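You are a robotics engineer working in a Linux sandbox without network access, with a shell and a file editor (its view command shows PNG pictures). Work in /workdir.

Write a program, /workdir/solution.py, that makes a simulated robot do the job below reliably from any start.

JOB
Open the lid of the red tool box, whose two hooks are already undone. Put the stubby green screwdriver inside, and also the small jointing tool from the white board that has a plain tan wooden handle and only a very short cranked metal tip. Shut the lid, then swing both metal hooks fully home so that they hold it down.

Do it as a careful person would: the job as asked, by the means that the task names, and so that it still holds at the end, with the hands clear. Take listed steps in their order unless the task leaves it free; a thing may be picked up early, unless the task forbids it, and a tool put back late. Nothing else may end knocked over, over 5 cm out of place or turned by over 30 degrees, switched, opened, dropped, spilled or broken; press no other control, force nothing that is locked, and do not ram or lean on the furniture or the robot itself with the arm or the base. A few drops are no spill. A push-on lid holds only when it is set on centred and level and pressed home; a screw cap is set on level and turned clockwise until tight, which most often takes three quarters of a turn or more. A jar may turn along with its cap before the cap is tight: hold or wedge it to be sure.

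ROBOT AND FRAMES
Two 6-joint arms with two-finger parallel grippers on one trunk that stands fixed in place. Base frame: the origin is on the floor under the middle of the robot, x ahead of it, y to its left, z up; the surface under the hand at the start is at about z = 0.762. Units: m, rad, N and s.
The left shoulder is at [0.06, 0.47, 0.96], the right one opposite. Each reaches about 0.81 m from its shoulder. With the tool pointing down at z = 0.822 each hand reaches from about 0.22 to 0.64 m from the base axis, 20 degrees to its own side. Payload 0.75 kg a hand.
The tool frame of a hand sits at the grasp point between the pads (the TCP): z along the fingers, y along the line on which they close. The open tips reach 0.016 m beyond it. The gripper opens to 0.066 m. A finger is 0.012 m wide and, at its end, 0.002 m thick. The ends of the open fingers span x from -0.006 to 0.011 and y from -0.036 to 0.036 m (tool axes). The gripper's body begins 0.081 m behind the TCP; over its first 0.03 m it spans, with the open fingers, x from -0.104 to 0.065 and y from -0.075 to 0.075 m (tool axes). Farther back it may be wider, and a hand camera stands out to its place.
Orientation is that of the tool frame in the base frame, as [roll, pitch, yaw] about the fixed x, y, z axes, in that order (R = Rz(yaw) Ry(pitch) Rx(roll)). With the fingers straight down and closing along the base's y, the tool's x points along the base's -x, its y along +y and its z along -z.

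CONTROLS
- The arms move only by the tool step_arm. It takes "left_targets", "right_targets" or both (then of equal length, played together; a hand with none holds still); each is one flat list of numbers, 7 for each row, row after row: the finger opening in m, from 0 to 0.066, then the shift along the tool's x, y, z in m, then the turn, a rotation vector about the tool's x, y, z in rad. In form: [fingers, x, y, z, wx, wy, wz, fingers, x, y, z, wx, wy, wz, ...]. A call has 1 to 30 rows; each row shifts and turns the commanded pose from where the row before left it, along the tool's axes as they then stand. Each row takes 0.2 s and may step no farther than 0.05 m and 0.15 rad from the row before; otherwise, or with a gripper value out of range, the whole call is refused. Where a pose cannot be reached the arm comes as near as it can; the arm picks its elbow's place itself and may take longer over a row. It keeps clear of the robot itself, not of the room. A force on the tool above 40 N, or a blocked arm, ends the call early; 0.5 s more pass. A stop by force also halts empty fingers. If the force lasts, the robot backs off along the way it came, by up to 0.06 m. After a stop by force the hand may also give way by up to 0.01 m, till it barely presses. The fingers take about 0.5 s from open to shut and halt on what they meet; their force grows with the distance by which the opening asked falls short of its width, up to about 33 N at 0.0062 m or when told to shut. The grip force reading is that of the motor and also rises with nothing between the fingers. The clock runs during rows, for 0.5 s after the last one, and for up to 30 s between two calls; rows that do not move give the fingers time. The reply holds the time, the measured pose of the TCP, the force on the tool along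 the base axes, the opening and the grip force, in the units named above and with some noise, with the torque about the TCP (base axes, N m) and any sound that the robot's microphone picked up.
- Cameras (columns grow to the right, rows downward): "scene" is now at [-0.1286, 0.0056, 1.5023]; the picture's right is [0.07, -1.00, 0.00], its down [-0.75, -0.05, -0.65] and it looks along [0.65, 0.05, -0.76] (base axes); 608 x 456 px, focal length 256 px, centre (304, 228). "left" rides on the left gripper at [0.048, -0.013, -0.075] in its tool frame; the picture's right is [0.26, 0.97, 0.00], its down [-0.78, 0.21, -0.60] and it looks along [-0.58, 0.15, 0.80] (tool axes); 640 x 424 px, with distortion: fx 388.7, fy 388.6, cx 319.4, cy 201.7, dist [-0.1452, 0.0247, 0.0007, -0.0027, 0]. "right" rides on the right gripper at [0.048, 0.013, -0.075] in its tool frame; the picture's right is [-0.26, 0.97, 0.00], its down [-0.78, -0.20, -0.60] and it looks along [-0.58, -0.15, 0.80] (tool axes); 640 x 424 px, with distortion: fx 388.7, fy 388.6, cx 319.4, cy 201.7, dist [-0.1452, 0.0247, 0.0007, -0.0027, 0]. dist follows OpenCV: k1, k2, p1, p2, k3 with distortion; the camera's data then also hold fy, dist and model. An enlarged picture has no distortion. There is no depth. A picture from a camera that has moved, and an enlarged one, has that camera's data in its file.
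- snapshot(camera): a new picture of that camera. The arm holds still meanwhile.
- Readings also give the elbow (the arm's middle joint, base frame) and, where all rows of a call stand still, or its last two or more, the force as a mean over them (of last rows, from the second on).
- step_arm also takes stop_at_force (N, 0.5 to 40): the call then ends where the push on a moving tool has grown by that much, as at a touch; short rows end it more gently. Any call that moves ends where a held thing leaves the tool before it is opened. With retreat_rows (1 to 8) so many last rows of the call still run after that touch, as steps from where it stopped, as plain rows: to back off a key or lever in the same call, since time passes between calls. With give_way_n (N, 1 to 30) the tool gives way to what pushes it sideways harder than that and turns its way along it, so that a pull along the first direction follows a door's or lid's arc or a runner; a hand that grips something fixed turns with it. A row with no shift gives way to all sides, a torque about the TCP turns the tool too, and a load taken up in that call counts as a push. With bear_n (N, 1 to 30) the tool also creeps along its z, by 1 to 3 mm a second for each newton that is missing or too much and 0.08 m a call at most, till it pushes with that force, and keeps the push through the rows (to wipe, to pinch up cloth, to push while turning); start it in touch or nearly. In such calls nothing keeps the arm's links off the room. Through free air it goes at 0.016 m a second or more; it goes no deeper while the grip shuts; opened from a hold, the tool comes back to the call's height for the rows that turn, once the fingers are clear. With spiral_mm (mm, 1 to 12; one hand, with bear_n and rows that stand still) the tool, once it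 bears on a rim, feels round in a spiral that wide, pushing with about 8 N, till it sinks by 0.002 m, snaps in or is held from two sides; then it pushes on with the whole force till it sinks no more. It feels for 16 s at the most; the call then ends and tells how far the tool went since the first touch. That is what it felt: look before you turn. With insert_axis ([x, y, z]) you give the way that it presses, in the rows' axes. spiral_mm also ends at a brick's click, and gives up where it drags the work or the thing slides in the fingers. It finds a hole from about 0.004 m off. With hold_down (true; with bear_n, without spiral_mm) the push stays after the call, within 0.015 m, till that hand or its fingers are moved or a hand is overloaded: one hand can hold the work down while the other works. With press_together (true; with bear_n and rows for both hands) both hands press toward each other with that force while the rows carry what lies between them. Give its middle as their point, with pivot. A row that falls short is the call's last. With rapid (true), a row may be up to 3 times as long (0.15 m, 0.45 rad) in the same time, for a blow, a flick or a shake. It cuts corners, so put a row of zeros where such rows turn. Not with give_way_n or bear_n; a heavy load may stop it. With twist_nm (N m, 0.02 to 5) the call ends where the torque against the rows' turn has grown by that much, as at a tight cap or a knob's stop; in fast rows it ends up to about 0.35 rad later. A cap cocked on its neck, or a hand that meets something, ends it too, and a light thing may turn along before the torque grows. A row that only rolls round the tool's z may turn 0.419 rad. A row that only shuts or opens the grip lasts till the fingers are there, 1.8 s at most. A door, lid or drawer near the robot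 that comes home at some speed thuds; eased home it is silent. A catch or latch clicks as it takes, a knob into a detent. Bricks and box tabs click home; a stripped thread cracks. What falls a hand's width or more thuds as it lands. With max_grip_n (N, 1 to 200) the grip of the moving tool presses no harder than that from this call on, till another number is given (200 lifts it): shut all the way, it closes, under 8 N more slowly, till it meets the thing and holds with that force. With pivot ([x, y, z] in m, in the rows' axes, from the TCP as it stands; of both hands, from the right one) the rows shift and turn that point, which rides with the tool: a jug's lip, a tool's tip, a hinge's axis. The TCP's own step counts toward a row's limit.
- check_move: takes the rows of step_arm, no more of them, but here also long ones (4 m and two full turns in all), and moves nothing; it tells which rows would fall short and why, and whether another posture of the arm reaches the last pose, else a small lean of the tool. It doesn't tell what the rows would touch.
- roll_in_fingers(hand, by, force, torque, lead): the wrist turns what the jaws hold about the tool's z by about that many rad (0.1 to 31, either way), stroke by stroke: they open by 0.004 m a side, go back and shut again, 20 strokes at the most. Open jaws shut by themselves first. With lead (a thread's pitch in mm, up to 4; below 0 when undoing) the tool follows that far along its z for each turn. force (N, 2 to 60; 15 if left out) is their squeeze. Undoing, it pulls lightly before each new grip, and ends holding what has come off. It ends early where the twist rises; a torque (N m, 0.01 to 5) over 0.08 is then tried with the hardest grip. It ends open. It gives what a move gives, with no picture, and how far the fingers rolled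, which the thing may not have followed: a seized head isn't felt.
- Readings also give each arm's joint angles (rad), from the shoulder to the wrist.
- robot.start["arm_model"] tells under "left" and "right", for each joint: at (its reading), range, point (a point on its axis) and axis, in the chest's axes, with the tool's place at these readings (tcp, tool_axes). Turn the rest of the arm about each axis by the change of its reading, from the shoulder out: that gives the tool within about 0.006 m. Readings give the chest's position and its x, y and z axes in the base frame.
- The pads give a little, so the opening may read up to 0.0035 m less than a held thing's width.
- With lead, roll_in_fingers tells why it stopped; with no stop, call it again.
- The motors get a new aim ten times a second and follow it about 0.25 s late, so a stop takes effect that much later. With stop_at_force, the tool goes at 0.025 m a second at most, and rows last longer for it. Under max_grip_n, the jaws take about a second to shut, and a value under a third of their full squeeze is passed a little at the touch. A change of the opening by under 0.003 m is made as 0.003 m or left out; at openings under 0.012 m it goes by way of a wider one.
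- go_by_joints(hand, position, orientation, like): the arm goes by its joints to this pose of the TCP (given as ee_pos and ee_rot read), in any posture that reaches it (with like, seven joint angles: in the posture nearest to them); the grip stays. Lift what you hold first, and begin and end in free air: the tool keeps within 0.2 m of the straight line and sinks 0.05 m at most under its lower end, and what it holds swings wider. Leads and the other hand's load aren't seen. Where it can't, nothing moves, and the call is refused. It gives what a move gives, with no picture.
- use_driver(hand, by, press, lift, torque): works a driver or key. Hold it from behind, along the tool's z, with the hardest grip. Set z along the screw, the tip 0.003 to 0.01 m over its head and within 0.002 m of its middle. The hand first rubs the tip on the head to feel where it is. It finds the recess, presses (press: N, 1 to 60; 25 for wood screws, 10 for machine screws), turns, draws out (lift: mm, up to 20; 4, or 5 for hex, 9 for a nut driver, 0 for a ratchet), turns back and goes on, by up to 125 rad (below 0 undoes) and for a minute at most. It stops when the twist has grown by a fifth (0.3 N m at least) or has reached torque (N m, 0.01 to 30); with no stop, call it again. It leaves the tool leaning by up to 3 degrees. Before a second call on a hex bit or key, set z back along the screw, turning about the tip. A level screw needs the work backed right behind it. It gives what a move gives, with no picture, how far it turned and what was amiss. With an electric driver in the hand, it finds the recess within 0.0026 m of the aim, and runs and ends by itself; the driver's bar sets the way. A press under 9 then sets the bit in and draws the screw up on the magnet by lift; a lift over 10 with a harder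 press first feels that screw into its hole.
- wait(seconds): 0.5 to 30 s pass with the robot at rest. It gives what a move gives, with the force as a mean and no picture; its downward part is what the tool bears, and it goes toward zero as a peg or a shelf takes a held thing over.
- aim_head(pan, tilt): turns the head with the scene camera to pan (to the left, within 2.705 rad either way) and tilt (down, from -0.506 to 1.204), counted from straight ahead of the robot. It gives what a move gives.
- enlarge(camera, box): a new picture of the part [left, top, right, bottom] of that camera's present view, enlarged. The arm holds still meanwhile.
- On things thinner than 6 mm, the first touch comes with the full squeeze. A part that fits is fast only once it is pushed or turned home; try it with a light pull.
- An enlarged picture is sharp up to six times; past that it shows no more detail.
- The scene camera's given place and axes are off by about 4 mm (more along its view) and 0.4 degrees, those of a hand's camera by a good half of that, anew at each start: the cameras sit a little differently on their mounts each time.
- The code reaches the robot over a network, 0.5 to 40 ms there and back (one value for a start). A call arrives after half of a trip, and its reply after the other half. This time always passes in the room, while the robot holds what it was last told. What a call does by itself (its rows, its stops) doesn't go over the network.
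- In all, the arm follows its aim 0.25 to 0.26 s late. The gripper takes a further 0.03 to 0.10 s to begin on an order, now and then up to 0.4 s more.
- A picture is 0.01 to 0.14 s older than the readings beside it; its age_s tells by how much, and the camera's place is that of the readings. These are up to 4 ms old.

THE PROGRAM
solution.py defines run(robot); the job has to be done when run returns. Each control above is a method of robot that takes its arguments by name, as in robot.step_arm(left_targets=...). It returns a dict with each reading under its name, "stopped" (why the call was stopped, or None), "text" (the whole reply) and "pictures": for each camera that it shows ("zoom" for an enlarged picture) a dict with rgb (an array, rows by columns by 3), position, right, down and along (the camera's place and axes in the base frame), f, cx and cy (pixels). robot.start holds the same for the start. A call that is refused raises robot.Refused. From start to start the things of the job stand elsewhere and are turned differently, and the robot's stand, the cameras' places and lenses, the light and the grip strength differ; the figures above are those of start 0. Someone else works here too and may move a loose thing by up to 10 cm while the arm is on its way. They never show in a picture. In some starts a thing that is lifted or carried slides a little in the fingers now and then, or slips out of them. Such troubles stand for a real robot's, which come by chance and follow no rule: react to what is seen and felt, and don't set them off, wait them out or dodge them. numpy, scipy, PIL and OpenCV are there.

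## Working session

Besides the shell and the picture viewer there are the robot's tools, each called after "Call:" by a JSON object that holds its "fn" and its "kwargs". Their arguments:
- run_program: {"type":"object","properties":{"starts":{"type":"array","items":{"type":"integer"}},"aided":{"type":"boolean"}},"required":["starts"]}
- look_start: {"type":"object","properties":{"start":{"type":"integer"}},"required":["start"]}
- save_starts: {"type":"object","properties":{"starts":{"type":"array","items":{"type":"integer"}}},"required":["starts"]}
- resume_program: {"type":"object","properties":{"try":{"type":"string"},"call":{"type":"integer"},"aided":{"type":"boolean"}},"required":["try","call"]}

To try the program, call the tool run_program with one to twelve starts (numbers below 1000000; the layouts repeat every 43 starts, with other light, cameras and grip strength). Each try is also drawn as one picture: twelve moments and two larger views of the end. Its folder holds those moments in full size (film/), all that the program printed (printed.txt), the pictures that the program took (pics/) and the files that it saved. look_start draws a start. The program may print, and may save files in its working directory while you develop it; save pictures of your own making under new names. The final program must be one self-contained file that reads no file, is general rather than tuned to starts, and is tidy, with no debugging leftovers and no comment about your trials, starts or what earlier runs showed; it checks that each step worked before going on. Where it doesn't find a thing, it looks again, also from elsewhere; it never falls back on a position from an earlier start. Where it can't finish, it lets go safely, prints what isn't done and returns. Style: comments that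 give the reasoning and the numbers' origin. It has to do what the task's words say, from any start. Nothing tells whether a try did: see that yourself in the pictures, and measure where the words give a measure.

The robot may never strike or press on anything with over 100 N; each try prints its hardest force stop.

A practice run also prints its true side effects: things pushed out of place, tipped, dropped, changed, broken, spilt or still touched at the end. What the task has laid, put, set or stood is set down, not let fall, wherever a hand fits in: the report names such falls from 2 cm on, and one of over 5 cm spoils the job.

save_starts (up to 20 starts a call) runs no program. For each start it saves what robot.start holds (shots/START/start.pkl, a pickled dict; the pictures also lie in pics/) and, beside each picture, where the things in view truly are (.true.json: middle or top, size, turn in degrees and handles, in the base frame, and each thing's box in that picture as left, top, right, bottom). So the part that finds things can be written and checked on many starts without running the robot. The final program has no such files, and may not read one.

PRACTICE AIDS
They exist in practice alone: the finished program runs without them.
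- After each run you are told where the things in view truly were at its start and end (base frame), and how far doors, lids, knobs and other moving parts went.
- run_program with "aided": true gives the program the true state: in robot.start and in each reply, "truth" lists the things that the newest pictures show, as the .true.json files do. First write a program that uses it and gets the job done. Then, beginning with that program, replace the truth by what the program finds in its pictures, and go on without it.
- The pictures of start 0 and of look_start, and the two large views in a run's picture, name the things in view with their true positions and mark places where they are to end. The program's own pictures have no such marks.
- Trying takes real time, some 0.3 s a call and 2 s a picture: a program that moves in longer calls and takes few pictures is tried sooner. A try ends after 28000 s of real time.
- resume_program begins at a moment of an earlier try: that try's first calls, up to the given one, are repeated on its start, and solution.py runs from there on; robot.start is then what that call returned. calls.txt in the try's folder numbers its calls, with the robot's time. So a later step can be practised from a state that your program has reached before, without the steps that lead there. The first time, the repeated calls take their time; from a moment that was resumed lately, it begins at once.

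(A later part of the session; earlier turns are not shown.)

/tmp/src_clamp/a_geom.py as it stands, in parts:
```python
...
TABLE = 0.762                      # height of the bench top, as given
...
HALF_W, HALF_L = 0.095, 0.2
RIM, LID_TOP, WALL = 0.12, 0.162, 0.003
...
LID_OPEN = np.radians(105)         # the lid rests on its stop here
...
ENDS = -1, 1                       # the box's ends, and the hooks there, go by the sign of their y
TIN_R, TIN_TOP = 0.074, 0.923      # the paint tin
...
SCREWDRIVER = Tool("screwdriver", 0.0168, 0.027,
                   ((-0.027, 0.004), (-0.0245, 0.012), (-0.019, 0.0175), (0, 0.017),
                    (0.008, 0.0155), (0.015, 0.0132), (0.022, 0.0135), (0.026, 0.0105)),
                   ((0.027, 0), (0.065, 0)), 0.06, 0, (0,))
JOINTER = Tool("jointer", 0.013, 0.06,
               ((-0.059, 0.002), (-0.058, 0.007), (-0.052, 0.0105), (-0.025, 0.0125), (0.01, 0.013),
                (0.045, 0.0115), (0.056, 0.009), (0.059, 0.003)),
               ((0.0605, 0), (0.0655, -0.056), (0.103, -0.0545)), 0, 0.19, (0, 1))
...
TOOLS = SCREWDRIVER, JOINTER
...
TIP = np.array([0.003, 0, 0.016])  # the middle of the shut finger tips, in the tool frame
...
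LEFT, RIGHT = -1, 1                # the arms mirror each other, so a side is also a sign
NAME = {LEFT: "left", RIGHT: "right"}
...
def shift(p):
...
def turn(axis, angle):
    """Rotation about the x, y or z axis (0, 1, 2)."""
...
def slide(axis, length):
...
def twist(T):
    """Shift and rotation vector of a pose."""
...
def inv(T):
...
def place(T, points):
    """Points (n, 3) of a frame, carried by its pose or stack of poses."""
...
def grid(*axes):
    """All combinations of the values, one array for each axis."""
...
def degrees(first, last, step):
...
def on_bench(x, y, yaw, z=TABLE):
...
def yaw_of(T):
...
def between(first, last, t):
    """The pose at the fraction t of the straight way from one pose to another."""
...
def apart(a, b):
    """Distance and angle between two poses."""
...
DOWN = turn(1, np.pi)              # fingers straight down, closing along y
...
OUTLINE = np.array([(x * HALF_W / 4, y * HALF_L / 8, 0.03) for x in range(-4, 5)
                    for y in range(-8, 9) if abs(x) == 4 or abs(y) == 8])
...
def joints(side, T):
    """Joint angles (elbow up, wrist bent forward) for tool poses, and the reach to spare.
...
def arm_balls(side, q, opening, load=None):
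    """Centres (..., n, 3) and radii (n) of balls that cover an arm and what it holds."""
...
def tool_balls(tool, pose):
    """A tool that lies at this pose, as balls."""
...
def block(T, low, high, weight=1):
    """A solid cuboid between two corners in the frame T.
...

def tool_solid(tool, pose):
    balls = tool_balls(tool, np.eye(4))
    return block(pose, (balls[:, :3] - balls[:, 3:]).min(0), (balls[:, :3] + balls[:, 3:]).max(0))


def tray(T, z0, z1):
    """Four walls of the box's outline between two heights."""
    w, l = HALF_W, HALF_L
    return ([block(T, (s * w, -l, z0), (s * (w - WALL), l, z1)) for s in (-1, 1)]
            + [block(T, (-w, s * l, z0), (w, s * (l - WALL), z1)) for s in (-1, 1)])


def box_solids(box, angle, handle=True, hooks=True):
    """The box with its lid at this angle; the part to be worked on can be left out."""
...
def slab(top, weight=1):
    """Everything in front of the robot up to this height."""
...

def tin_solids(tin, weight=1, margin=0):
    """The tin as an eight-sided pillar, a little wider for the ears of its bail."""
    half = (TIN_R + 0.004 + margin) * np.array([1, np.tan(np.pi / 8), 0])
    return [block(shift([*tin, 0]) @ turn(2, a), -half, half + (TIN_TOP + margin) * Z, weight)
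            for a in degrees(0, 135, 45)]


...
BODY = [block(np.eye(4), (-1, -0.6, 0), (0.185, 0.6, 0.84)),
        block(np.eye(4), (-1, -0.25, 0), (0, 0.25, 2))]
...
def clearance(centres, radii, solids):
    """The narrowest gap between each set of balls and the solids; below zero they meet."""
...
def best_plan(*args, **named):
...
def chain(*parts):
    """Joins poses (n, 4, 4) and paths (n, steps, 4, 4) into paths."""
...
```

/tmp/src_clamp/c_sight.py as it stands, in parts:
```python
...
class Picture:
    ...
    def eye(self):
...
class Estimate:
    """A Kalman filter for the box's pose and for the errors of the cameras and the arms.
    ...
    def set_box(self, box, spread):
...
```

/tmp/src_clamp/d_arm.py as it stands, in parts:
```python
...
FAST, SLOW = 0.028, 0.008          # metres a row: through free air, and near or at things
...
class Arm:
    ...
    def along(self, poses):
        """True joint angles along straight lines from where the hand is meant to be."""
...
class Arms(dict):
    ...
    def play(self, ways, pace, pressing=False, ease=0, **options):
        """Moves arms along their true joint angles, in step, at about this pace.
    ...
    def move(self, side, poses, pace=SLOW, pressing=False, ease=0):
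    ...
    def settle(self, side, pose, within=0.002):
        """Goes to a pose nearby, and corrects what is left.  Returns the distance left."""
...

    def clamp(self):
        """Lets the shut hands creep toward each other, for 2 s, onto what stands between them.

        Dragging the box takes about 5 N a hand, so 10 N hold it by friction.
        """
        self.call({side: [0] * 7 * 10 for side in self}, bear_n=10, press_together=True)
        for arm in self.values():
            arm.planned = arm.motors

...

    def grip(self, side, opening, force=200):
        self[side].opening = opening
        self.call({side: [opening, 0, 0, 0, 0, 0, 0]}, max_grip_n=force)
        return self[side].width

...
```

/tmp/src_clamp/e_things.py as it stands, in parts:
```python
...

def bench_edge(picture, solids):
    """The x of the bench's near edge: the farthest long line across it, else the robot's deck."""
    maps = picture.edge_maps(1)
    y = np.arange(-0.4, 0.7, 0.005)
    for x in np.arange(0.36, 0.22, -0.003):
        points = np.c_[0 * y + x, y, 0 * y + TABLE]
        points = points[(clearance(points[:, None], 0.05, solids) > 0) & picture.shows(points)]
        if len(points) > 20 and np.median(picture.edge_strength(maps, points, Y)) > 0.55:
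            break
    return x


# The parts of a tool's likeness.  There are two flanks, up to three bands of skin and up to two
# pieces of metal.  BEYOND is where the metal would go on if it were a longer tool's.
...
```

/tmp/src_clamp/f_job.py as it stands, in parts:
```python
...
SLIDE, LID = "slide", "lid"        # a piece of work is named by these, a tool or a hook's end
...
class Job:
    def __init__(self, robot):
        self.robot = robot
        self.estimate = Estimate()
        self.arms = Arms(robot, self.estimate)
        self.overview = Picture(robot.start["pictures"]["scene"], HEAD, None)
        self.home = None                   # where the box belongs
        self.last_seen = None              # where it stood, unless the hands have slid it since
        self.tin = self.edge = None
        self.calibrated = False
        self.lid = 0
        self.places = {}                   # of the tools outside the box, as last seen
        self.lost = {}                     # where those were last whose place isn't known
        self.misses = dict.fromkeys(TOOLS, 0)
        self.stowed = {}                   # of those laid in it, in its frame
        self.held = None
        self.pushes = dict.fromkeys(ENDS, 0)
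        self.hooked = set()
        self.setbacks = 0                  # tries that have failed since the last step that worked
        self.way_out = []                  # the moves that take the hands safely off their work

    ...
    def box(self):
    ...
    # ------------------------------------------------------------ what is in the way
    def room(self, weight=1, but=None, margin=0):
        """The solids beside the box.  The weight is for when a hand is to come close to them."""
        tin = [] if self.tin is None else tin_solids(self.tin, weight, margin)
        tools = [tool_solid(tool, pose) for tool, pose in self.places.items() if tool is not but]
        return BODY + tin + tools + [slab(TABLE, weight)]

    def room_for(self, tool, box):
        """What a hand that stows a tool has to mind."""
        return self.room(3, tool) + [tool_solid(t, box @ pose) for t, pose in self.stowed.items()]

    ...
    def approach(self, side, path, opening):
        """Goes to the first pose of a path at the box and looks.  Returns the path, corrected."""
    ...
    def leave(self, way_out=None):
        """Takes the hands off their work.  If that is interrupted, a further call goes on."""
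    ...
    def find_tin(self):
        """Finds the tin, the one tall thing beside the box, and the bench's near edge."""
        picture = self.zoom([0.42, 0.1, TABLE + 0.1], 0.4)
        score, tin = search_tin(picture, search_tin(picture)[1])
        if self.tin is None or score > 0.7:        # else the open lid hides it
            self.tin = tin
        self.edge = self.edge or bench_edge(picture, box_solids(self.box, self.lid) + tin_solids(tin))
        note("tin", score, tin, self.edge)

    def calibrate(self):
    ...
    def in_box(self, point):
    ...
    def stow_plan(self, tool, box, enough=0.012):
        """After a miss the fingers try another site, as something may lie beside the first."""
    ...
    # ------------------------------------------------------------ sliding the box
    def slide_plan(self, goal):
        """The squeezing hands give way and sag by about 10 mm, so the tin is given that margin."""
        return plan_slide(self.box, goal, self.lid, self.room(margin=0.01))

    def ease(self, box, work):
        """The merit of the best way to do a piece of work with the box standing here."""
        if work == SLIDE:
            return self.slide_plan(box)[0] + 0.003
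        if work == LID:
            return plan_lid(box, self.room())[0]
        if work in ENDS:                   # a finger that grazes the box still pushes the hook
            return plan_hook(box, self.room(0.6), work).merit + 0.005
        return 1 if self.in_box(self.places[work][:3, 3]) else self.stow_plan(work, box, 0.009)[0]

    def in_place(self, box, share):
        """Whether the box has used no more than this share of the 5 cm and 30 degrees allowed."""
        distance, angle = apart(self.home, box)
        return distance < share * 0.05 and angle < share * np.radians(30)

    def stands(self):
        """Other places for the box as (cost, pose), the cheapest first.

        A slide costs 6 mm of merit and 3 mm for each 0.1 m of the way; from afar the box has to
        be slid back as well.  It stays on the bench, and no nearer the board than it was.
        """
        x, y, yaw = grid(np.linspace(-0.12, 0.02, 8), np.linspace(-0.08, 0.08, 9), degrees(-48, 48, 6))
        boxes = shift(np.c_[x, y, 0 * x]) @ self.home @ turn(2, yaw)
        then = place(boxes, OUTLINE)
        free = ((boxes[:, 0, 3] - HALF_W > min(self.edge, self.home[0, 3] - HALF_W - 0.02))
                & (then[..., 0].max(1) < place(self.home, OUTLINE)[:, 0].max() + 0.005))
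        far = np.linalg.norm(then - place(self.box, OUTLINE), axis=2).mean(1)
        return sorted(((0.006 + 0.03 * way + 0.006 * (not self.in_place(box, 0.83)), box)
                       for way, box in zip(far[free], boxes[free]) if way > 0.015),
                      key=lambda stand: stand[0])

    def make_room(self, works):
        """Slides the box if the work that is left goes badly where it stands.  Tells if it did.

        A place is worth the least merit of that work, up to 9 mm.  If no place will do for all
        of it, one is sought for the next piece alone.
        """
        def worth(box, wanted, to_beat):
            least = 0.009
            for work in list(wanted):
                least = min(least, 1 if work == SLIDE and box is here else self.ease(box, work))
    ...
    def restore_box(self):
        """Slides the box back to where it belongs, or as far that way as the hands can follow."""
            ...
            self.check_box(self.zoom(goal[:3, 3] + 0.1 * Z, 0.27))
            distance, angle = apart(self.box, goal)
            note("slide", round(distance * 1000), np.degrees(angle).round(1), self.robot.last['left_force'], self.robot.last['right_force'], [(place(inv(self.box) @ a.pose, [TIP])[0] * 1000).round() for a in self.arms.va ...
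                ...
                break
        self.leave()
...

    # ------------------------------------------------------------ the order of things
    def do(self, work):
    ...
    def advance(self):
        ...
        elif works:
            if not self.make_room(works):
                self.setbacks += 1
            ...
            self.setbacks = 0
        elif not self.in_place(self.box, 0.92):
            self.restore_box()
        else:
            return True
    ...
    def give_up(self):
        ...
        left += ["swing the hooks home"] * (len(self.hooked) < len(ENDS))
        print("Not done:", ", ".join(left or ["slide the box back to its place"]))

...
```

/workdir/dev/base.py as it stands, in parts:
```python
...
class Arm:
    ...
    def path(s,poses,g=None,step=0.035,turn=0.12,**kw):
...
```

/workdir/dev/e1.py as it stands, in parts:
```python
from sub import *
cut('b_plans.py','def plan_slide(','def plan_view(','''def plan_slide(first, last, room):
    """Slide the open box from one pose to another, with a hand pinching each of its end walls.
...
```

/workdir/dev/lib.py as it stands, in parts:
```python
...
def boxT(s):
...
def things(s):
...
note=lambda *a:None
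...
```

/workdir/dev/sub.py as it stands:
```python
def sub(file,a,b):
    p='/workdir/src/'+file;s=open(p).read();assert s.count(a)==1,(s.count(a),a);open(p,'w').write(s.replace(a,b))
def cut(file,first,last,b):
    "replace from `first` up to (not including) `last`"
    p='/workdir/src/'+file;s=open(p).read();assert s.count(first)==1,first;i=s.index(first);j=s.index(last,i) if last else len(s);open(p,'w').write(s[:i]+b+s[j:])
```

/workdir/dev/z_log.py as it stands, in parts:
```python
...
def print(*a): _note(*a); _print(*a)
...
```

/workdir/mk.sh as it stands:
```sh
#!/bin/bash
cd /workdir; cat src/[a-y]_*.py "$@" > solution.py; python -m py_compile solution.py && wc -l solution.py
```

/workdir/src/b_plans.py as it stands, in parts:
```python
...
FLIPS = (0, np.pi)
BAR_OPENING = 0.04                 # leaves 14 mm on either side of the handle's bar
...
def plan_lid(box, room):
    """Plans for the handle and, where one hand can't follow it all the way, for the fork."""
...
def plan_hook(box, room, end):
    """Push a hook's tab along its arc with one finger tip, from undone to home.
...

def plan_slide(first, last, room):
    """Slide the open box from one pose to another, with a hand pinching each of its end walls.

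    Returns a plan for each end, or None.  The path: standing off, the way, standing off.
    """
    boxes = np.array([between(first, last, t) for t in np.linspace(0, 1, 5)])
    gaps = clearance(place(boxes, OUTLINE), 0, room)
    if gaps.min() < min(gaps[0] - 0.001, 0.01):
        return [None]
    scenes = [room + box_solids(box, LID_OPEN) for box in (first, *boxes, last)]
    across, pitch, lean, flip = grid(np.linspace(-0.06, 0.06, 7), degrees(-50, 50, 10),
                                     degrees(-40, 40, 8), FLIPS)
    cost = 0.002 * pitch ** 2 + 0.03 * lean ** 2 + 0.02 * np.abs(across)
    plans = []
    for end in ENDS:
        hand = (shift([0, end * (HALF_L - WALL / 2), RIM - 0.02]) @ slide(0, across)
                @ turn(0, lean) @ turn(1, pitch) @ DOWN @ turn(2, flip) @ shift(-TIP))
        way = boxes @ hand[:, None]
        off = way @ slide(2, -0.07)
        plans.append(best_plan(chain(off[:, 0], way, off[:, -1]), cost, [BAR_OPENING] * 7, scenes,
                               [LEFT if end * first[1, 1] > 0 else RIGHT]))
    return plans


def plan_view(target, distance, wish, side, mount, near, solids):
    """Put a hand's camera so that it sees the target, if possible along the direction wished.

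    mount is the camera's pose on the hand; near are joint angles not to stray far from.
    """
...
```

```bash
cd /workdir/dev && cat > g.py <<'E'
from lib import *
s=21;home=boxT(s);sd,jt,tin=things(s)
across,pitch,lean,flip=grid(np.linspace(-0.08,0.08,9),degrees(-60,60,10),degrees(-48,48,8),FLIPS)
rel=(shift([0,(HALF_L-WALL/2),RIM-0.02])@slide(0,across)@turn(0,lean)@turn(1,pitch)@DOWN@turn(2,flip)@shift(-TIP))
room=tin_solids(tin)+[tool_solid(SCREWDRIVER,sd)]
def mm(box,hand):
    q,sp=joints(LEFT,hand);B=arm_balls(LEFT,q,0.04)
    return np.minimum(np.minimum(clearance(*B,box_solids(box,LID_OPEN)),clearance(*B,room)),sp+0.005)
m0=mm(home,home@rel);m0o=mm(home,home@rel@slide(2,-0.05));m0u=mm(home,slide(2,0.04)@home@rel)
print((np.minimum(m0,m0o).max()*1000).round(),(np.minimum(m0,m0u).max()*1000).round())
m0=np.minimum(m0,np.maximum(m0o,m0u))
R=BODY+tin_solids(tin,0.6)+[slab(TABLE,0.6)]
for dx,dy,da in itertools.product((-40,-20,0),(-40,-20,0,20),(18,24)):
    goal=on_bench(home[0,3]+dx/1000,home[1,3]+dy/1000,yaw_of(home)+np.radians(da))
    if np.hypot(dx,dy)>45: continue
    m1=mm(goal,goal@rel);a=np.minimum(m0,m1)
    sh=(9,13,13,2);b=np.minimum(m0.reshape(sh).max(1),m1.reshape(sh).max(1)).max()
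    print(dx,dy,da,'rigid %.0f'%(a.max()*1000),'free pitch %.0f'%(b*1000),[(NAME[p.side][0],round(p.merit*1000)) for p in (plan_hook(goal,R,e) for e in ENDS)])
E
OMP_NUM_THREADS=1 python g.py
```

```text
11.0 8.0
-40 -20 18 rigid 3 free pitch 4 [('r', 21), ('l', -6)]
-40 -20 24 rigid 4 free pitch 4 [('r', 19), ('l', 0)]
-40 0 18 rigid -5 free pitch -3 [('r', 21), ('l', 0)]
-40 0 24 rigid 4 free pitch 4 [('r', 20), ('l', 3)]
-40 20 18 rigid -9 free pitch -3 [('r', 21), ('l', 2)]
-40 20 24 rigid -4 free pitch -4 [('r', 20), ('l', 1)]
-20 -40 18 rigid 4 free pitch 4 [('r', 20), ('r', -16)]
-20 -40 24 rigid 4 free pitch 4 [('r', 18), ('l', -1)]
-20 -20 18 rigid -4 free pitch 4 [('r', 20), ('l', -13)]
-20 -20 24 rigid 4 free pitch 4 [('r', 19), ('l', 2)]
-20 0 18 rigid -5 free pitch 2 [('r', 20), ('l', -3)]
-20 0 24 rigid -2 free pitch -2 [('r', 19), ('l', 4)]
-20 20 18 rigid -13 free pitch -2 [('r', 20), ('l', 2)]
-20 20 24 rigid -7 free pitch -3 [('r', 19), ('l', 5)]
0 -40 18 rigid 2 free pitch 5 [('r', 19), ('r', -21)]
0 -40 24 rigid 4 free pitch 4 [('r', 16), ('l', -12)]
0 -20 18 rigid -4 free pitch 3 [('r', 19), ('r', -24)]
0 -20 24 rigid 1 free pitch 4 [('r', 17), ('l', -2)]
0 0 18 rigid -5 free pitch 3 [('r', 19), ('l', -10)]
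0 0 24 rigid -5 free pitch -3 [('r', 17), ('l', 3)]
0 20 18 rigid -15 free pitch 3 [('r', 20), ('l', -2)]
0 20 24 rigid -10 free pitch 0 [('r', 18), ('l', 6)]
```

```bash
cd /workdir/dev && python - <<'E'
from sub import *
cut('b_plans.py','def plan_slide(first, last, room):','def plan_view(','''def plan_slide(first, last, room):
    """Slide the open box from one pose to another, with a hand pinching each of its end walls.

    Returns a plan for each end, or None.  The path: standing off, the way, standing off.
    """
    t = np.linspace(0, 1, 5)
    boxes = np.array([between(first, last, share) for share in t])
    gaps = clearance(place(boxes, OUTLINE), 0, room)
    if gaps.min() < min(gaps[0] - 0.001, 0.01):
        return [None]
    scenes = [room + box_solids(box, LID_OPEN) for box in (first, *boxes, last)]
    across, pitch, lean0, lean1, flip = grid(np.linspace(-0.06, 0.06, 7), degrees(-50, 50, 10),
                                             *[degrees(-24, 24, 8)] * 2, FLIPS)
    lean = lean0[:, None] + t * (lean1 - lean0)[:, None]
    cost = 0.002 * pitch ** 2 + 0.015 * (lean0 ** 2 + lean1 ** 2) + 0.02 * np.abs(across)
    # The tips reach 20 mm down the wall, which is pinched half way up from them.
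    pinch = (slide(0, across)[:, None] @ turn(0, lean) @ slide(2, -0.01)
             @ (turn(1, pitch) @ DOWN @ turn(2, flip) @ shift(-TIP))[:, None])
    plans = []
    for end in ENDS:
        way = boxes @ shift([0, end * (HALF_L - WALL / 2), RIM - 0.01]) @ pinch
        off = way @ slide(2, -0.06)
        plans.append(best_plan(chain(off[:, 0], way, off[:, -1]), cost, [BAR_OPENING] * 7, scenes,
                               [LEFT if end * first[1, 1] > 0 else RIGHT]))
    return plans


''')
E
cat > g.py <<'E'
from lib import *
s=21;home=boxT(s);sd,jt,tin=things(s)
for dx,dy,da in itertools.product((-40,-20,0),(-20,0,20),(18,24)):
    goal=on_bench(home[0,3]+dx/1000,home[1,3]+dy/1000,yaw_of(home)+np.radians(da))
    t=time.time();plans=plan_slide(home,goal,BODY+tin_solids(tin,1,0)+[tool_solid(SCREWDRIVER,sd)]+[slab(TABLE)])
    line='%d %d %d %d:'%(s,dx,dy,da)
    for p in plans[1:]:
        if p:
            q,sp=joints(p.side,p.path);h=inv(home)@p.path[1];h1=inv(goal)@p.path[-2]
            line+=' | %s m %.0f at %.0f dir %s %s sp %.0f tin %.0f'%(NAME[p.side][0],p.merit*1000,place(h,[TIP])[0,0]*1000,h[:3,2].round(1),h1[:3,2].round(1),sp.min()*1000,clearance(*arm_balls(p.side,q,0.04),tin_solids(tin)).min()*1000)
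        else: line+=' | none'
    print(line,'%.1fs'%(time.time()-t))
E
OMP_NUM_THREADS=1 python g.py
```

```text
21 -40 -20 18: | l m -4 at -0 dir [ 0.3 -0.3 -0.9] [ 0.3  0.  -0.9] sp -4 tin 1 0.2s
21 -40 -20 24: | l m -5 at -0 dir [ 0.3 -0.3 -0.9] [ 0.3  0.  -0.9] sp -5 tin 1 0.2s
21 -40 0 18: | none 0.2s
21 -40 0 24: | none 0.2s
21 -40 20 18: | none 0.2s
21 -40 20 24: | none 0.2s
21 -20 -20 18: | none 0.2s
21 -20 -20 24: | none 0.1s
21 -20 0 18: | none 0.2s
21 -20 0 24: | none 0.2s
21 -20 20 18: | none 0.2s
21 -20 20 24: | none 0.2s
21 0 -20 18: | none 0.2s
21 0 -20 24: | none 0.2s
21 0 0 18: | none 0.2s
21 0 0 24: | none 0.2s
21 0 20 18: | none 0.2s
21 0 20 24: | none 0.2s
```

```bash
cd /workdir/dev && cat > g.py <<'E'
from lib import *
s=21;home=boxT(s);sd,jt,tin=things(s)
room=BODY+tin_solids(tin,1,0)+[tool_solid(SCREWDRIVER,sd)]+[slab(TABLE)]
for dx,dy,da in [(-20,0,24),(-20,-20,24),(0,0,24),(0,20,24),(-40,0,24)]:
    goal=on_bench(home[0,3]+dx/1000,home[1,3]+dy/1000,yaw_of(home)+np.radians(da))
    for a,b in ((0,0.01),(0,0.33),(0,0.5),(0.33,0.67),(0.5,1),(0.67,1),(0.99,1)):
        A,B=between(home,goal,a),between(home,goal,b)
        plans=plan_slide(A,B,room)
        line='%d %d %d %.2f %.2f:'%(dx,dy,da,a,b)
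        for p in plans[1:]:
            if p:
                q,sp=joints(p.side,p.path);h=inv(A)@p.path[1];h1=inv(B)@p.path[-2]
                line+=' | %s m %.0f at %.0f dir %s %s sp %.0f tin %.0f'%(NAME[p.side][0],p.merit*1000,place(h,[TIP])[0,0]*1000,h[:3,2].round(1),h1[:3,2].round(1),sp.min()*1000,clearance(*arm_balls(p.side,q,0.04),tin_solids(tin)).min()*1000)
            else: line+=' | none'
        print(line)
E
OMP_NUM_THREADS=1 python g.py
```

```text
-20 0 24 0.00 0.01: | l m 7 at 40 dir [ 0.5 -0.4 -0.8] [ 0.5 -0.4 -0.8] sp 7 tin 14
-20 0 24 0.00 0.33: | l m -9 at 20 dir [ 0.3 -0.4 -0.9] [ 0.3 -0.1 -0.9] sp -7 tin 1
-20 0 24 0.00 0.50: | none
-20 0 24 0.33 0.67: | l m -8 at 20 dir [ 0.3 -0.1 -0.9] [ 0.3 -0.  -0.9] sp -9 tin 7
-20 0 24 0.50 1.00: | l m 1 at -0 dir [ 0.3 -0.  -0.9] [ 0.3 -0.  -0.9] sp -3 tin 14
-20 0 24 0.67 1.00: | l m 7 at 0 dir [ 0.3  0.  -0.9] [ 0.3 -0.  -0.9] sp 2 tin 15
-20 0 24 0.99 1.00: | l m 12 at -0 dir [ 0.3  0.  -0.9] [ 0.3  0.  -0.9] sp 6 tin 18
-20 -20 24 0.00 0.01: | l m 7 at 40 dir [ 0.5 -0.4 -0.8] [ 0.5 -0.4 -0.8] sp 7 tin 14
-20 -20 24 0.00 0.33: | none
-20 -20 24 0.00 0.50: | none
-20 -20 24 0.33 0.67: | l m -9 at 0 dir [ 0.3 -0.1 -0.9] [ 0.3 -0.  -0.9] sp -10 tin 7
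-20 -20 24 0.50 1.00: | l m 5 at 0 dir [ 0.3 -0.1 -0.9] [ 0.3 -0.1 -0.9] sp 9 tin 7
-20 -20 24 0.67 1.00: | l m 10 at 0 dir [ 0.3 -0.1 -0.9] [ 0.3 -0.1 -0.9] sp 14 tin 7
-20 -20 24 0.99 1.00: | l m 14 at -0 dir [ 0.3 -0.1 -0.9] [ 0.3 -0.1 -0.9] sp 18 tin 17
0 0 24 0.00 0.01: | l m 7 at 40 dir [ 0.5 -0.4 -0.8] [ 0.5 -0.4 -0.8] sp 7 tin 14
0 0 24 0.00 0.33: | none
0 0 24 0.00 0.50: | l m -10 at 40 dir [ 0.5 -0.2 -0.8] [ 0.5 -0.  -0.9] sp -9 tin 2
0 0 24 0.33 0.67: | l m -10 at 40 dir [ 0.3 -0.3 -0.9] [ 0.3 -0.1 -0.9] sp -9 tin 2
0 0 24 0.50 1.00: | l m -4 at -0 dir [ 0.3 -0.  -0.9] [ 0.3 -0.  -0.9] sp -8 tin 14
0 0 24 0.67 1.00: | l m 1 at 0 dir [ 0.3  0.  -0.9] [ 0.3 -0.  -0.9] sp -4 tin 15
0 0 24 0.99 1.00: | l m 7 at -0 dir [ 0.3  0.  -0.9] [ 0.3  0.  -0.9] sp -3 tin 18
0 20 24 0.00 0.01: | l m 7 at 40 dir [ 0.5 -0.4 -0.8] [ 0.5 -0.4 -0.8] sp 7 tin 14
0 20 24 0.00 0.33: | l m -8 at 20 dir [ 0.3 -0.4 -0.9] [ 0.3 -0.1 -0.9] sp -5 tin 1
0 20 24 0.00 0.50: | none
0 20 24 0.33 0.67: | l m -9 at 60 dir [ 0.5 -0.1 -0.9] [ 0.5 -0.  -0.9] sp -9 tin 1
0 20 24 0.50 1.00: | none
0 20 24 0.67 1.00: | none
0 20 24 0.99 1.00: | l m -4 at 60 dir [ 0.  -0.3 -1. ] [ 0.  -0.3 -1. ] sp -5 tin 5
-40 0 24 0.00 0.01: | l m 7 at 40 dir [ 0.5 -0.4 -0.8] [ 0.5 -0.4 -0.8] sp 7 tin 13
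-40 0 24 0.00 0.33: | l m -7 at 40 dir [ 0.5 -0.2 -0.8] [ 0.5  0.  -0.9] sp -8 tin 4
-40 0 24 0.00 0.50: | none
-40 0 24 0.33 0.67: | l m -3 at 0 dir [ 0.3 -0.  -0.9] [ 0.3 -0.  -0.9] sp -7 tin 14
-40 0 24 0.50 1.00: | l m 5 at 0 dir [ 0.3 -0.  -0.9] [ 0.3 -0.  -0.9] sp 2 tin 14
-40 0 24 0.67 1.00: | l m 12 at -0 dir [ 0.3  0.  -0.9] [ 0.3 -0.  -0.9] sp 8 tin 15
-40 0 24 0.99 1.00: | l m 17 at 40 dir [ 0.5  0.  -0.9] [ 0.5  0.  -0.9] sp 20 tin 11
```

```bash
cd /workdir/dev && python - <<'E'
from sub import *
cut('b_plans.py','    across, pitch, lean0, lean1, flip = grid(np.linspace(-0.06','    plans = []\n    for end in ENDS','''    across, pitch, lean0, lean1, depth, flip = grid(
        np.linspace(-0.06, 0.06, 7), degrees(-35, 35, 7), *[degrees(-28, 28, 7)] * 2,
        (0.012, 0.02), FLIPS)
    lean = lean0[:, None] + t * (lean1 - lean0)[:, None]
    cost = (0.002 * pitch ** 2 + 0.01 * (lean0 ** 2 + lean1 ** 2) + 0.02 * np.abs(across)
            + 0.3 * (0.02 - depth))
    half = slide(2, -depth / 2)            # a leaning pinch centres half way down to the tips
    pinch = ((slide(0, across) @ half)[:, None] @ turn(0, lean)
             @ (half @ turn(1, pitch) @ DOWN @ turn(2, flip) @ shift(-TIP))[:, None])
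''')
sub('b_plans.py','RIM - 0.01]) @ pinch','RIM]) @ pinch')
E
cat > g.py <<'E'
from lib import *
s=21;home=boxT(s);sd,jt,tin=things(s)
R=BODY+tin_solids(tin,0.6)+[slab(TABLE,0.6)]
for sdin in (1,0):
  for dx,dy,da in [(-40,0,24),(-40,0,18),(-30,0,24),(-20,0,24),(-40,-10,24),(-30,-20,24),(-20,-20,24),(-40,10,24),(-40,10,18)]:
    goal=on_bench(home[0,3]+dx/1000,home[1,3]+dy/1000,yaw_of(home)+np.radians(da))
    t=time.time();plans=plan_slide(home,goal,BODY+tin_solids(tin,1,0)+[tool_solid(SCREWDRIVER,sd)]*sdin+[slab(TABLE)])
    line='%d %d %d %d:'%(s,dx,dy,da)
    for p in plans[1:]:
        if p:
            q,sp=joints(p.side,p.path);h=inv(home)@p.path[1];h1=inv(goal)@p.path[-2]
            line+=' | %s m %.0f at %s dir %s %s sp %s tin %s'%(NAME[p.side][0],p.merit*1000,(place(h,[TIP])[0,::2]*1000).round(),h[:3,2].round(1),h1[:3,2].round(1),(sp*1000).round(),(clearance(*arm_balls(p.side,q,0.04),tin_solids(tin))*1000).round())
        else: line+=' | none'
    print(line,'%.1fs'%(time.time()-t))
E
OMP_NUM_THREADS=1 python g.py
```

```text
21 -40 0 24: | l m -10 at [ 20. 108.] dir [ 0.5 -0.1 -0.9] [ 0.5  0.1 -0.9] sp [  5. -10.   2.   8.   8.   2.  -6.] tin [44. 17. 11. 15. 19. 25. 47.] 0.5s
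21 -40 0 18: | none 0.4s
21 -30 0 24: | l m -10 at [ 20. 108.] dir [ 0.5 -0.1 -0.9] [ 0.5  0.1 -0.9] sp [  5. -10.   1.   5.   4.  -2. -10.] tin [44. 17. 11. 15. 19. 24. 46.] 0.4s
21 -20 0 24: | none 0.4s
21 -40 -10 24: | l m -8 at [ 20. 108.] dir [ 0.5 -0.1 -0.9] [ 0.5  0.  -0.9] sp [  5. -10.   4.  12.  16.  14.  11.] tin [44. 17.  9. 11. 14. 28. 49.] 0.4s
21 -30 -20 24: | l m -3 at [ 20. 108.] dir [ 0.5 -0.2 -0.9] [ 0.5  0.  -0.9] sp [21.  2. 12. 14. 11.  1. -1.] tin [37.  8.  2.  7. 12. 33. 56.] 0.3s
21 -20 -20 24: | l m -7 at [ 20. 108.] dir [ 0.5 -0.2 -0.9] [ 0.5  0.  -0.9] sp [21.  2. 10. 12.  7. -3. -5.] tin [37.  8.  2.  7. 12. 28. 55.] 0.4s
21 -40 10 24: | none 0.4s
21 -40 10 18: | none 0.4s
21 -40 0 24: | l m 3 at [ -0. 108.] dir [ 0.4 -0.2 -0.9] [ 0.4  0.  -0.9] sp [10. -2. 13. 22. 24. 20. 13.] tin [37.  9.  8.  8. 12. 20. 43.] 0.4s
21 -40 0 18: | l m 3 at [ -0. 108.] dir [ 0.4 -0.2 -0.9] [ 0.4  0.  -0.9] sp [10. -2. 10. 17. 19. 18. 14.] tin [37.  9. 10.  8. 11. 15. 37.] 0.4s
21 -30 0 24: | l m 3 at [ -0. 108.] dir [ 0.4 -0.2 -0.9] [ 0.4  0.  -0.9] sp [10. -2. 12. 19. 20. 15.  9.] tin [37.  9. 10.  8. 12. 20. 42.] 0.4s
21 -20 0 24: | l m 3 at [ -0. 108.] dir [ 0.4 -0.2 -0.9] [ 0.4  0.  -0.9] sp [10. -2. 10. 16. 17. 11.  5.] tin [37.  9. 10.  8. 12. 19. 41.] 0.4s
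21 -40 -10 24: | l m 4 at [ -0. 108.] dir [ 0.4 -0.2 -0.9] [ 0.4  0.  -0.9] sp [10. -2. 11. 17. 17. 11.  4.] tin [37.  9. 10. 13. 20. 30. 52.] 0.3s
21 -30 -20 24: | l m 2 at [ -0. 108.] dir [ 0.4 -0.2 -0.9] [ 0.4 -0.1 -0.9] sp [10. -2. 12. 20. 23. 20. 20.] tin [37.  9.  8. 10. 13. 29. 50.] 0.4s
21 -20 -20 24: | l m 2 at [ -0. 108.] dir [ 0.4 -0.2 -0.9] [ 0.4 -0.1 -0.9] sp [10. -2. 10. 17. 19. 16. 16.] tin [37.  9.  8. 10. 12. 26. 49.] 0.3s
21 -40 10 24: | l m 1 at [ 20. 108.] dir [ 0.5 -0.2 -0.9] [ 0.5  0.1 -0.9] sp [21.  2. 15. 21. 19. 11.  3.] tin [37.  8.  4.  8. 10. 16. 38.] 0.4s
21 -40 10 18: | l m 0 at [ -0. 100.] dir [ 0.4 -0.2 -0.9] [ 0.4  0.1 -0.9] sp [12. -1.  9. 14. 13.  8. -1.] tin [32.  3.  5.  6.  8. 11. 33.] 0.4s
```

```bash
cd /workdir/dev && python - <<'E'
from sub import *
cut('d_arm.py','    def clamp(self):','    def grip(self','''    def back_off(self, side):
        self.move(side, self[side].aim @ slide(2, -0.06), 2 * SLOW)

''')
cut('e_things.py','def bench_edge(',"# The parts of a tool's likeness",'')
sub('a_geom.py','def tin_solids(tin, weight=1, margin=0):','def tin_solids(tin, weight=1):')
sub('a_geom.py','''(TIN_R + 0.004 + margin) * np''','''(TIN_R + 0.004) * np''')
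sub('a_geom.py','half + (TIN_TOP + margin) * Z','half + TIN_TOP * Z')
sub('f_job.py','def room(self, weight=1, but=None, margin=0):','def room(self, weight=1, but=None):')
sub('f_job.py','tin_solids(self.tin, weight, margin)','tin_solids(self.tin, weight)')
sub('f_job.py','self.tin = self.edge = None','self.tin = None')
sub('f_job.py','''"""Finds the tin, the one tall thing beside the box, and the bench's near edge."""''','''"""Finds the tin, the one tall thing beside the box."""''')
sub('f_job.py','''        self.edge = self.edge or bench_edge(picture, box_solids(self.box, self.lid) + tin_solids(tin))
        note("tin", score, tin, self.edge)
''','''        note("tin", score, tin)
''')
sub('f_job.py','''        self.way_out = []                  # the moves''','''        self.slides = 0
        self.way_out = []                  # the moves''')
cut('f_job.py','    def slide_plan(self, goal):','    # ------------------------------------------------------------ the order of things','''    def ease(self, box, work):
        """The merit of the best way to do a piece of work with the box standing here."""
        if work == SLIDE:
            return min(map(merit, plan_slide(self.box, box, self.room()))) + 0.004
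        if work == LID:
            return plan_lid(box, self.room())[0]
        if work in ENDS:                   # a finger that grazes the box still pushes the hook
            return plan_hook(box, self.room(0.6), work).merit + 0.005
        return 1 if self.in_box(self.places[work][:3, 3]) else self.stow_plan(work, box, 0.009)[0]

    def stands(self):
        """Other places for the box as (cost, pose), the cheapest first.

        It stays well within 5 cm and 30 degrees of where it belongs, no nearer the board and
        little nearer the bench's edge.  A slide costs 6 mm of merit, each further one more,
        and 3 mm for each 0.1 m of the way.
        """
        x, y, yaw = grid(*[np.linspace(-0.04, 0.04, 5)] * 2, degrees(-24, 24, 6))
        boxes = shift(np.c_[x, y, 0 * x]) @ self.home @ turn(2, yaw)
        was, then = place(self.home, OUTLINE), place(boxes, OUTLINE)
        ways = np.linalg.norm(then - place(self.box, OUTLINE), axis=2).mean(1)
        free = ((np.hypot(x, y) < 0.042) & (ways > 0.015)
                & (then[..., 0].max(1) < was[:, 0].max() + 0.005)
                & (then[..., 0].min(1) > was[:, 0].min() - 0.025))
        costs = 0.006 + 0.003 * self.slides + 0.03 * ways
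        return [(costs[i], boxes[i]) for i in np.argsort(costs) if free[i]]

    def make_room(self, works):
        """Slides the open box if the next work goes badly where it stands.  Tells if it did.

        A place is worth the least merit of the work to be done there, up to 9 mm.  One that does
        for all the rest is preferred.  Shutting the lid is the last chance for the hooks.
        """
        def worth(box, wanted, to_beat):
            least = 0.009
            for work in list(wanted):
                least = min(least, self.ease(box, work))
                if least <= to_beat:       # at the next place this is likely to fail again
                    wanted.sort(key=lambda other: other != work)
                    break
            return least

        urgent = works if works[0] == LID else works[:1]
        best = max(worth(self.box, list(urgent), -0.012) - 0.002 * self.setbacks, -0.012)
        note("here", round(best * 1000))
        for later in dict.fromkeys((works, urgent)):
            wanted, goal = [SLIDE, *later], None
            for cost, stand in self.stands():
                if 0.009 - cost > best:
                    value = worth(stand, wanted, best + cost) - cost
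                    best, goal = (value, stand) if value > best else (best, goal)
            if goal is not None:
                note("room", len(later), round(best * 1000), (twist(inv(self.box) @ goal)[[0, 1, 5]] * [1000, 1000, 57.3]).round())
                self.slide_box(goal)
                return True
        return False

    def slide_box(self, goal):
        first, paths = self.box, {}
        self.slides += 1
        for _, side, opening, path in plan_slide(first, goal, self.room()):
            path = paths[side] = self.approach(side, self.box @ inv(first) @ path, opening)
            self.way_out = [partial(self.arms.open, side, opening), *self.way_out,
                            partial(self.arms.back_off, side)]
            self.arms.move(side, between(path[0], path[1], 0.5))
            self.arms.settle(side, path[1])
            self.arms.grip(side, 0, 20)
            note("pinch", side, self.arms[side].width, (place(inv(self.box) @ self.arms[side].pose, [TIP])[0] * 1000).round())
        self.last_seen = None
        try:
            self.arms.play({side: self.arms[side].along(path[2:-1]) for side, path in paths.items()},
                           SLOW / 2)
        finally:                           # the box has come about as far as the hands have
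            come, whole = np.sum([[apart(path[1], end)[0] for end in (self.arms[side].pose, path[-2])]
                                  for side, path in paths.items()], 0)
            self.estimate.set_box(between(first, goal, come / whole), 0.006)
            note("slid", come, whole, self.robot.last['left_force'], self.robot.last['right_force'])
        self.leave()

''')
sub('f_job.py','''            if not self.make_room(works):''','''            if not (self.lid and self.make_room(works)):''')
sub('f_job.py','''        elif not self.in_place(self.box, 0.92):
            self.restore_box()
''','')
sub('f_job.py','''", ".join(left or ["slide the box back to its place"]))''','''", ".join(left or ["look the work over"]))''')
E
cat > m4.py <<'E'
from lib import *
import lib
class J(Job):
    def __init__(j,s):
        j.estimate=Estimate();j.home=boxT(s);j.estimate.set_box(j.home,0.001);sd,jt,j.tin=things(s);j.tin=np.array(j.tin)
        j.places={SCREWDRIVER:sd,JOINTER:jt};j.stowed={};j.lid=LID_OPEN;j.misses=dict.fromkeys(TOOLS,0);j.setbacks=0;j.slides=0;j.n={}
    def ease(j,box,w):
        t=time.time();r=Job.ease(j,box,w);k=getattr(w,'name',w);a=j.n.setdefault(k,[0,0]);a[0]+=1;a[1]+=round(time.time()-t,1);return r
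    def slide_box(j,goal):
        print('   goal',((goal-j.home)[:2,3]*1000).round(),np.degrees(yaw_of(inv(j.home)@goal)).round(),[round(Job.ease(j,goal,w)*1000) for w in (SLIDE,LID,*j.places,*ENDS)]);j.slides+=1
        j.estimate.set_box(goal,0.001)
if __name__=='__main__':
  for s in (eval(sys.argv[2]) if sys.argv[2:] else [0,4,6,10,21,23,25,20,39,2])[int(sys.argv[1])::2]:
    j=J(s);t=time.time();print(s,[round(Job.ease(j,j.box,w)*1000) for w in (LID,*TOOLS,*ENDS)])
    works=(*TOOLS,LID,*ENDS)
    for k in range(3):
        while j.make_room(works[k:]): print('   before',getattr(works[k],'name',works[k]))
        j.places.pop(works[k],0)
    print('  ','%.0fs'%(time.time()-t),{k:v[0] for k,v in j.n.items()},flush=True)
E
export OMP_NUM_THREADS=1; (timeout 560 python m4.py 0 > /tmp/a0 2>&1 &) ; timeout 560 python m4.py 1 > /tmp/a1 2>&1; sleep 5; cat /tmp/a0 /tmp/a1
```

```text
0 [8, -1000, 16, 26, 11]
   goal [0. 0.] 6.0 [26, 21, 10, 17, 26, 18]
   before screwdriver
   41s {'screwdriver': 3, 'slide': 1, 'jointer': 2, 'lid': 2, -1: 2, 1: 2}
6 [18, 4, 2, -33, 14]
   goal [-20.  20.] -0.0 [26, 14, 9, -20, 15]
   before jointer
   goal [-40.   0.] -12.0 [26, 19, 10, 13]
   before lid
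   107s {'screwdriver': 1, 'jointer': 23, 'slide': 8, 'lid': 7, -1: 20, 1: 4}
21 [10, -1000, 17, 26, -18]
   goal [20.  0.] 24.0 [-2, 10, -2, 16, 19, 6]
   before screwdriver
   goal [-20.   0.] 24.0 [10, 9, 11, 17, 24, 9]
   before screwdriver
   162s {'screwdriver': 52, 'slide': 30, 'jointer': 6, 'lid': 15, -1: 5, 1: 35}
25 [9, -4, 18, 26, -11]
   goal [-20.  20.] 6.0 [25, 10, 10, 17, 25, 10]
   before screwdriver
   56s {'screwdriver': 9, 'slide': 6, 'jointer': 6, 'lid': 6, -1: 6, 1: 11}
39 [14, 10, 9, 7, 25]
   21s {'screwdriver': 1, 'jointer': 1, 'lid': 1, -1: 1, 1: 1}
4 [15, -16, 18, 26, -15]
   goal [0. 0.] 12.0 [25, 15, 10, 18, 26, 9]
   before screwdriver
   51s {'screwdriver': 8, 'slide': 6, 'jointer': 6, 'lid': 6, -1: 6, 1: 15}
10 [10, -1000, 17, 26, -34]
   goal [0. 0.] 24.0 [23, 21, 11, 17, 26, 16]
   before screwdriver
   361s {'screwdriver': 43, 'slide': 11, 'jointer': 3, 'lid': 3, -1: 3, 1: 3}
23 [17, 4, 18, 26, -8]
   goal [-20.   0.] 6.0 [26, 18, 26, 9]
   before lid
   30s {'screwdriver': 1, 'jointer': 1, 'lid': 5, -1: 5, 1: 12, 'slide': 3}
20 [9, 10, 2, 11, 1]
   goal [-20.   0.] -6.0 [26, 8, 11, 19, 0]
   before jointer
   66s {'screwdriver': 1, 'jointer': 12, 'slide': 4, 'lid': 2, -1: 2, 1: 27}
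2 [6, 18, 16, 23, 24]
   7s {'screwdriver': 1, 'jointer': 1, 'lid': 1, -1: 1, 1: 1}
```

```bash
cd /workdir/dev && grep -n "tool_solid" ../src/* *.py | head -20; python - <<'E'
from sub import *
cut('a_geom.py','def tool_solid(tool, pose):','def tray(','''def tool_solids(tool, pose):
    """A block round the handle and one round the metal."""
    return [block(pose, (part[:, :3] - part[:, 3:]).min(0), (part[:, :3] + part[:, 3:]).max(0))
            for part in np.split(tool_balls(tool, np.eye(4)), [5])]


''')
sub('f_job.py','''        tools = [tool_solid(tool, pose) for tool, pose in self.places.items() if tool is not but]
        return BODY + tin + tools + [slab(TABLE, weight)]''','''        tools = [tool_solids(tool, pose) for tool, pose in self.places.items() if tool is not but]
        return sum(tools, BODY + tin + [slab(TABLE, weight)])''')
sub('f_job.py','''        return self.room(3, tool) + [tool_solid(t, box @ pose) for t, pose in self.stowed.items()]''','''        inside = [tool_solids(other, box @ pose) for other, pose in self.stowed.items()]
        return sum(inside, self.room(3, tool))''')
cut('f_job.py','    def make_room(self, works):','    def slide_box(','''    def make_room(self, works):
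        """Slides the open box if the work that is left goes badly where it stands.  Tells if it did.

        A place is worth the least merit of that work, up to 9 mm.  If no place will do for all
        of it, one is sought for the next piece alone.
        """
        def worth(box, wanted, to_beat):
            least = 0.009
            for work in list(wanted):
                least = min(least, self.ease(box, work))
                if least <= to_beat:       # at the next place this is likely to fail again
                    wanted.sort(key=lambda other: other != work)
                    break
            return least

        for wanted in (list(works), [works[0]]):
            best = max(worth(self.box, wanted, -0.012) - 0.002 * self.setbacks, -0.012)
            wanted, goal = [SLIDE, *wanted], None
            for cost, stand in self.stands():
                if 0.009 - cost > best:
                    value = worth(stand, wanted, best + cost) - cost
                    best, goal = (value, stand) if value > best else (best, goal)
            if best > -0.012:
                break
        note("room", len(works), round(best * 1000), goal is not None and (twist(inv(self.box) @ goal)[[0, 1, 5]] * [1000, 1000, 57.3]).round())
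        if goal is not None:
            self.slide_box(goal)
        return goal is not None

''')
E
export OMP_NUM_THREADS=1; (timeout 560 python m4.py 0 "[21,6,23,20]" > /tmp/a0 2>&1 &) ; timeout 560 python m4.py 1 "[21,6,23,20]" > /tmp/a1 2>&1; sleep 30; cat /tmp/a0 /tmp/a1
```

```text
../src/a_geom.py:258:def tool_solid(tool, pose):
../src/f_job.py:53:        tools = [tool_solid(tool, pose) for tool, pose in self.places.items() if tool is not but]
../src/f_job.py:58:        return self.room(3, tool) + [tool_solid(t, box @ pose) for t, pose in self.stowed.items()]
g.py:7:    t=time.time();plans=plan_slide(home,goal,BODY+tin_solids(tin,1,0)+[tool_solid(SCREWDRIVER,sd)]*sdin+[slab(TABLE)])
m3.py:4:    t=time.time();plans=plan_slide(home,goal,BODY+tin_solids(tin,1,0)+[tool_solid(SCREWDRIVER,sd)]+[slab(TABLE)])
21 [10, -1000, 17, 26, -18]
   goal [-20.   0.] 18.0 [3, 9, 8, 17, 25, 4]
   before screwdriver
   99s {'screwdriver': 19, 'slide': 23, 'jointer': 4, 'lid': 5, -1: 5, 1: 34}
23 [17, 4, 18, 26, -8]
   goal [-20.   0.] 6.0 [26, 18, 10, 18, 26, 9]
   before screwdriver
   54s {'screwdriver': 6, 'jointer': 6, 'lid': 7, -1: 7, 1: 13, 'slide': 4}
6 [18, 4, 2, -33, 15]
   goal [-40.   0.] -12.0 [26, 18, 11, 9, 10, 13]
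   before screwdriver
   98s {'screwdriver': 10, 'jointer': 6, 'lid': 7, -1: 38, 'slide': 5, 1: 7}
20 [9, 10, 2, 11, 3]
   108s {'screwdriver': 3, 'jointer': 12, 'lid': 6, -1: 6, 1: 85, 'slide': 5}
```

```bash
cd /workdir && ./mk.sh dev/z_log.py && cat n.sh && cat sl.sh
```

```text
1998 solution.py
#!/bin/bash
# condensed notes of a run
grep -v "TEXT heard: thud$\|match\|> survey\|lid \[\|tin 0\|learn\|settle\|take_handle\|hook_angle\|front\|calibrate" /workdir/runs/$1/notes.txt | cut -c1-${2:-150} | sed 's/array//g; s/  */ /g'
for d in /workdir/runs/$1_*; do echo "== $(basename $d) $(head -c 0 $d/printed.txt)"; grep "merit\|clamped\|\] slide\|RESULT\|STOP\|Error\|truth [^t]" $d/notes.txt | sed 's/array//g; s/\.\([], ]\)/\1/g; s/  */ /g; s/[()]//g; s/\.[0-9]\([],]\)/\1/g; s/,//g; s/\[ /[/g' | cut -c1-120; done
```

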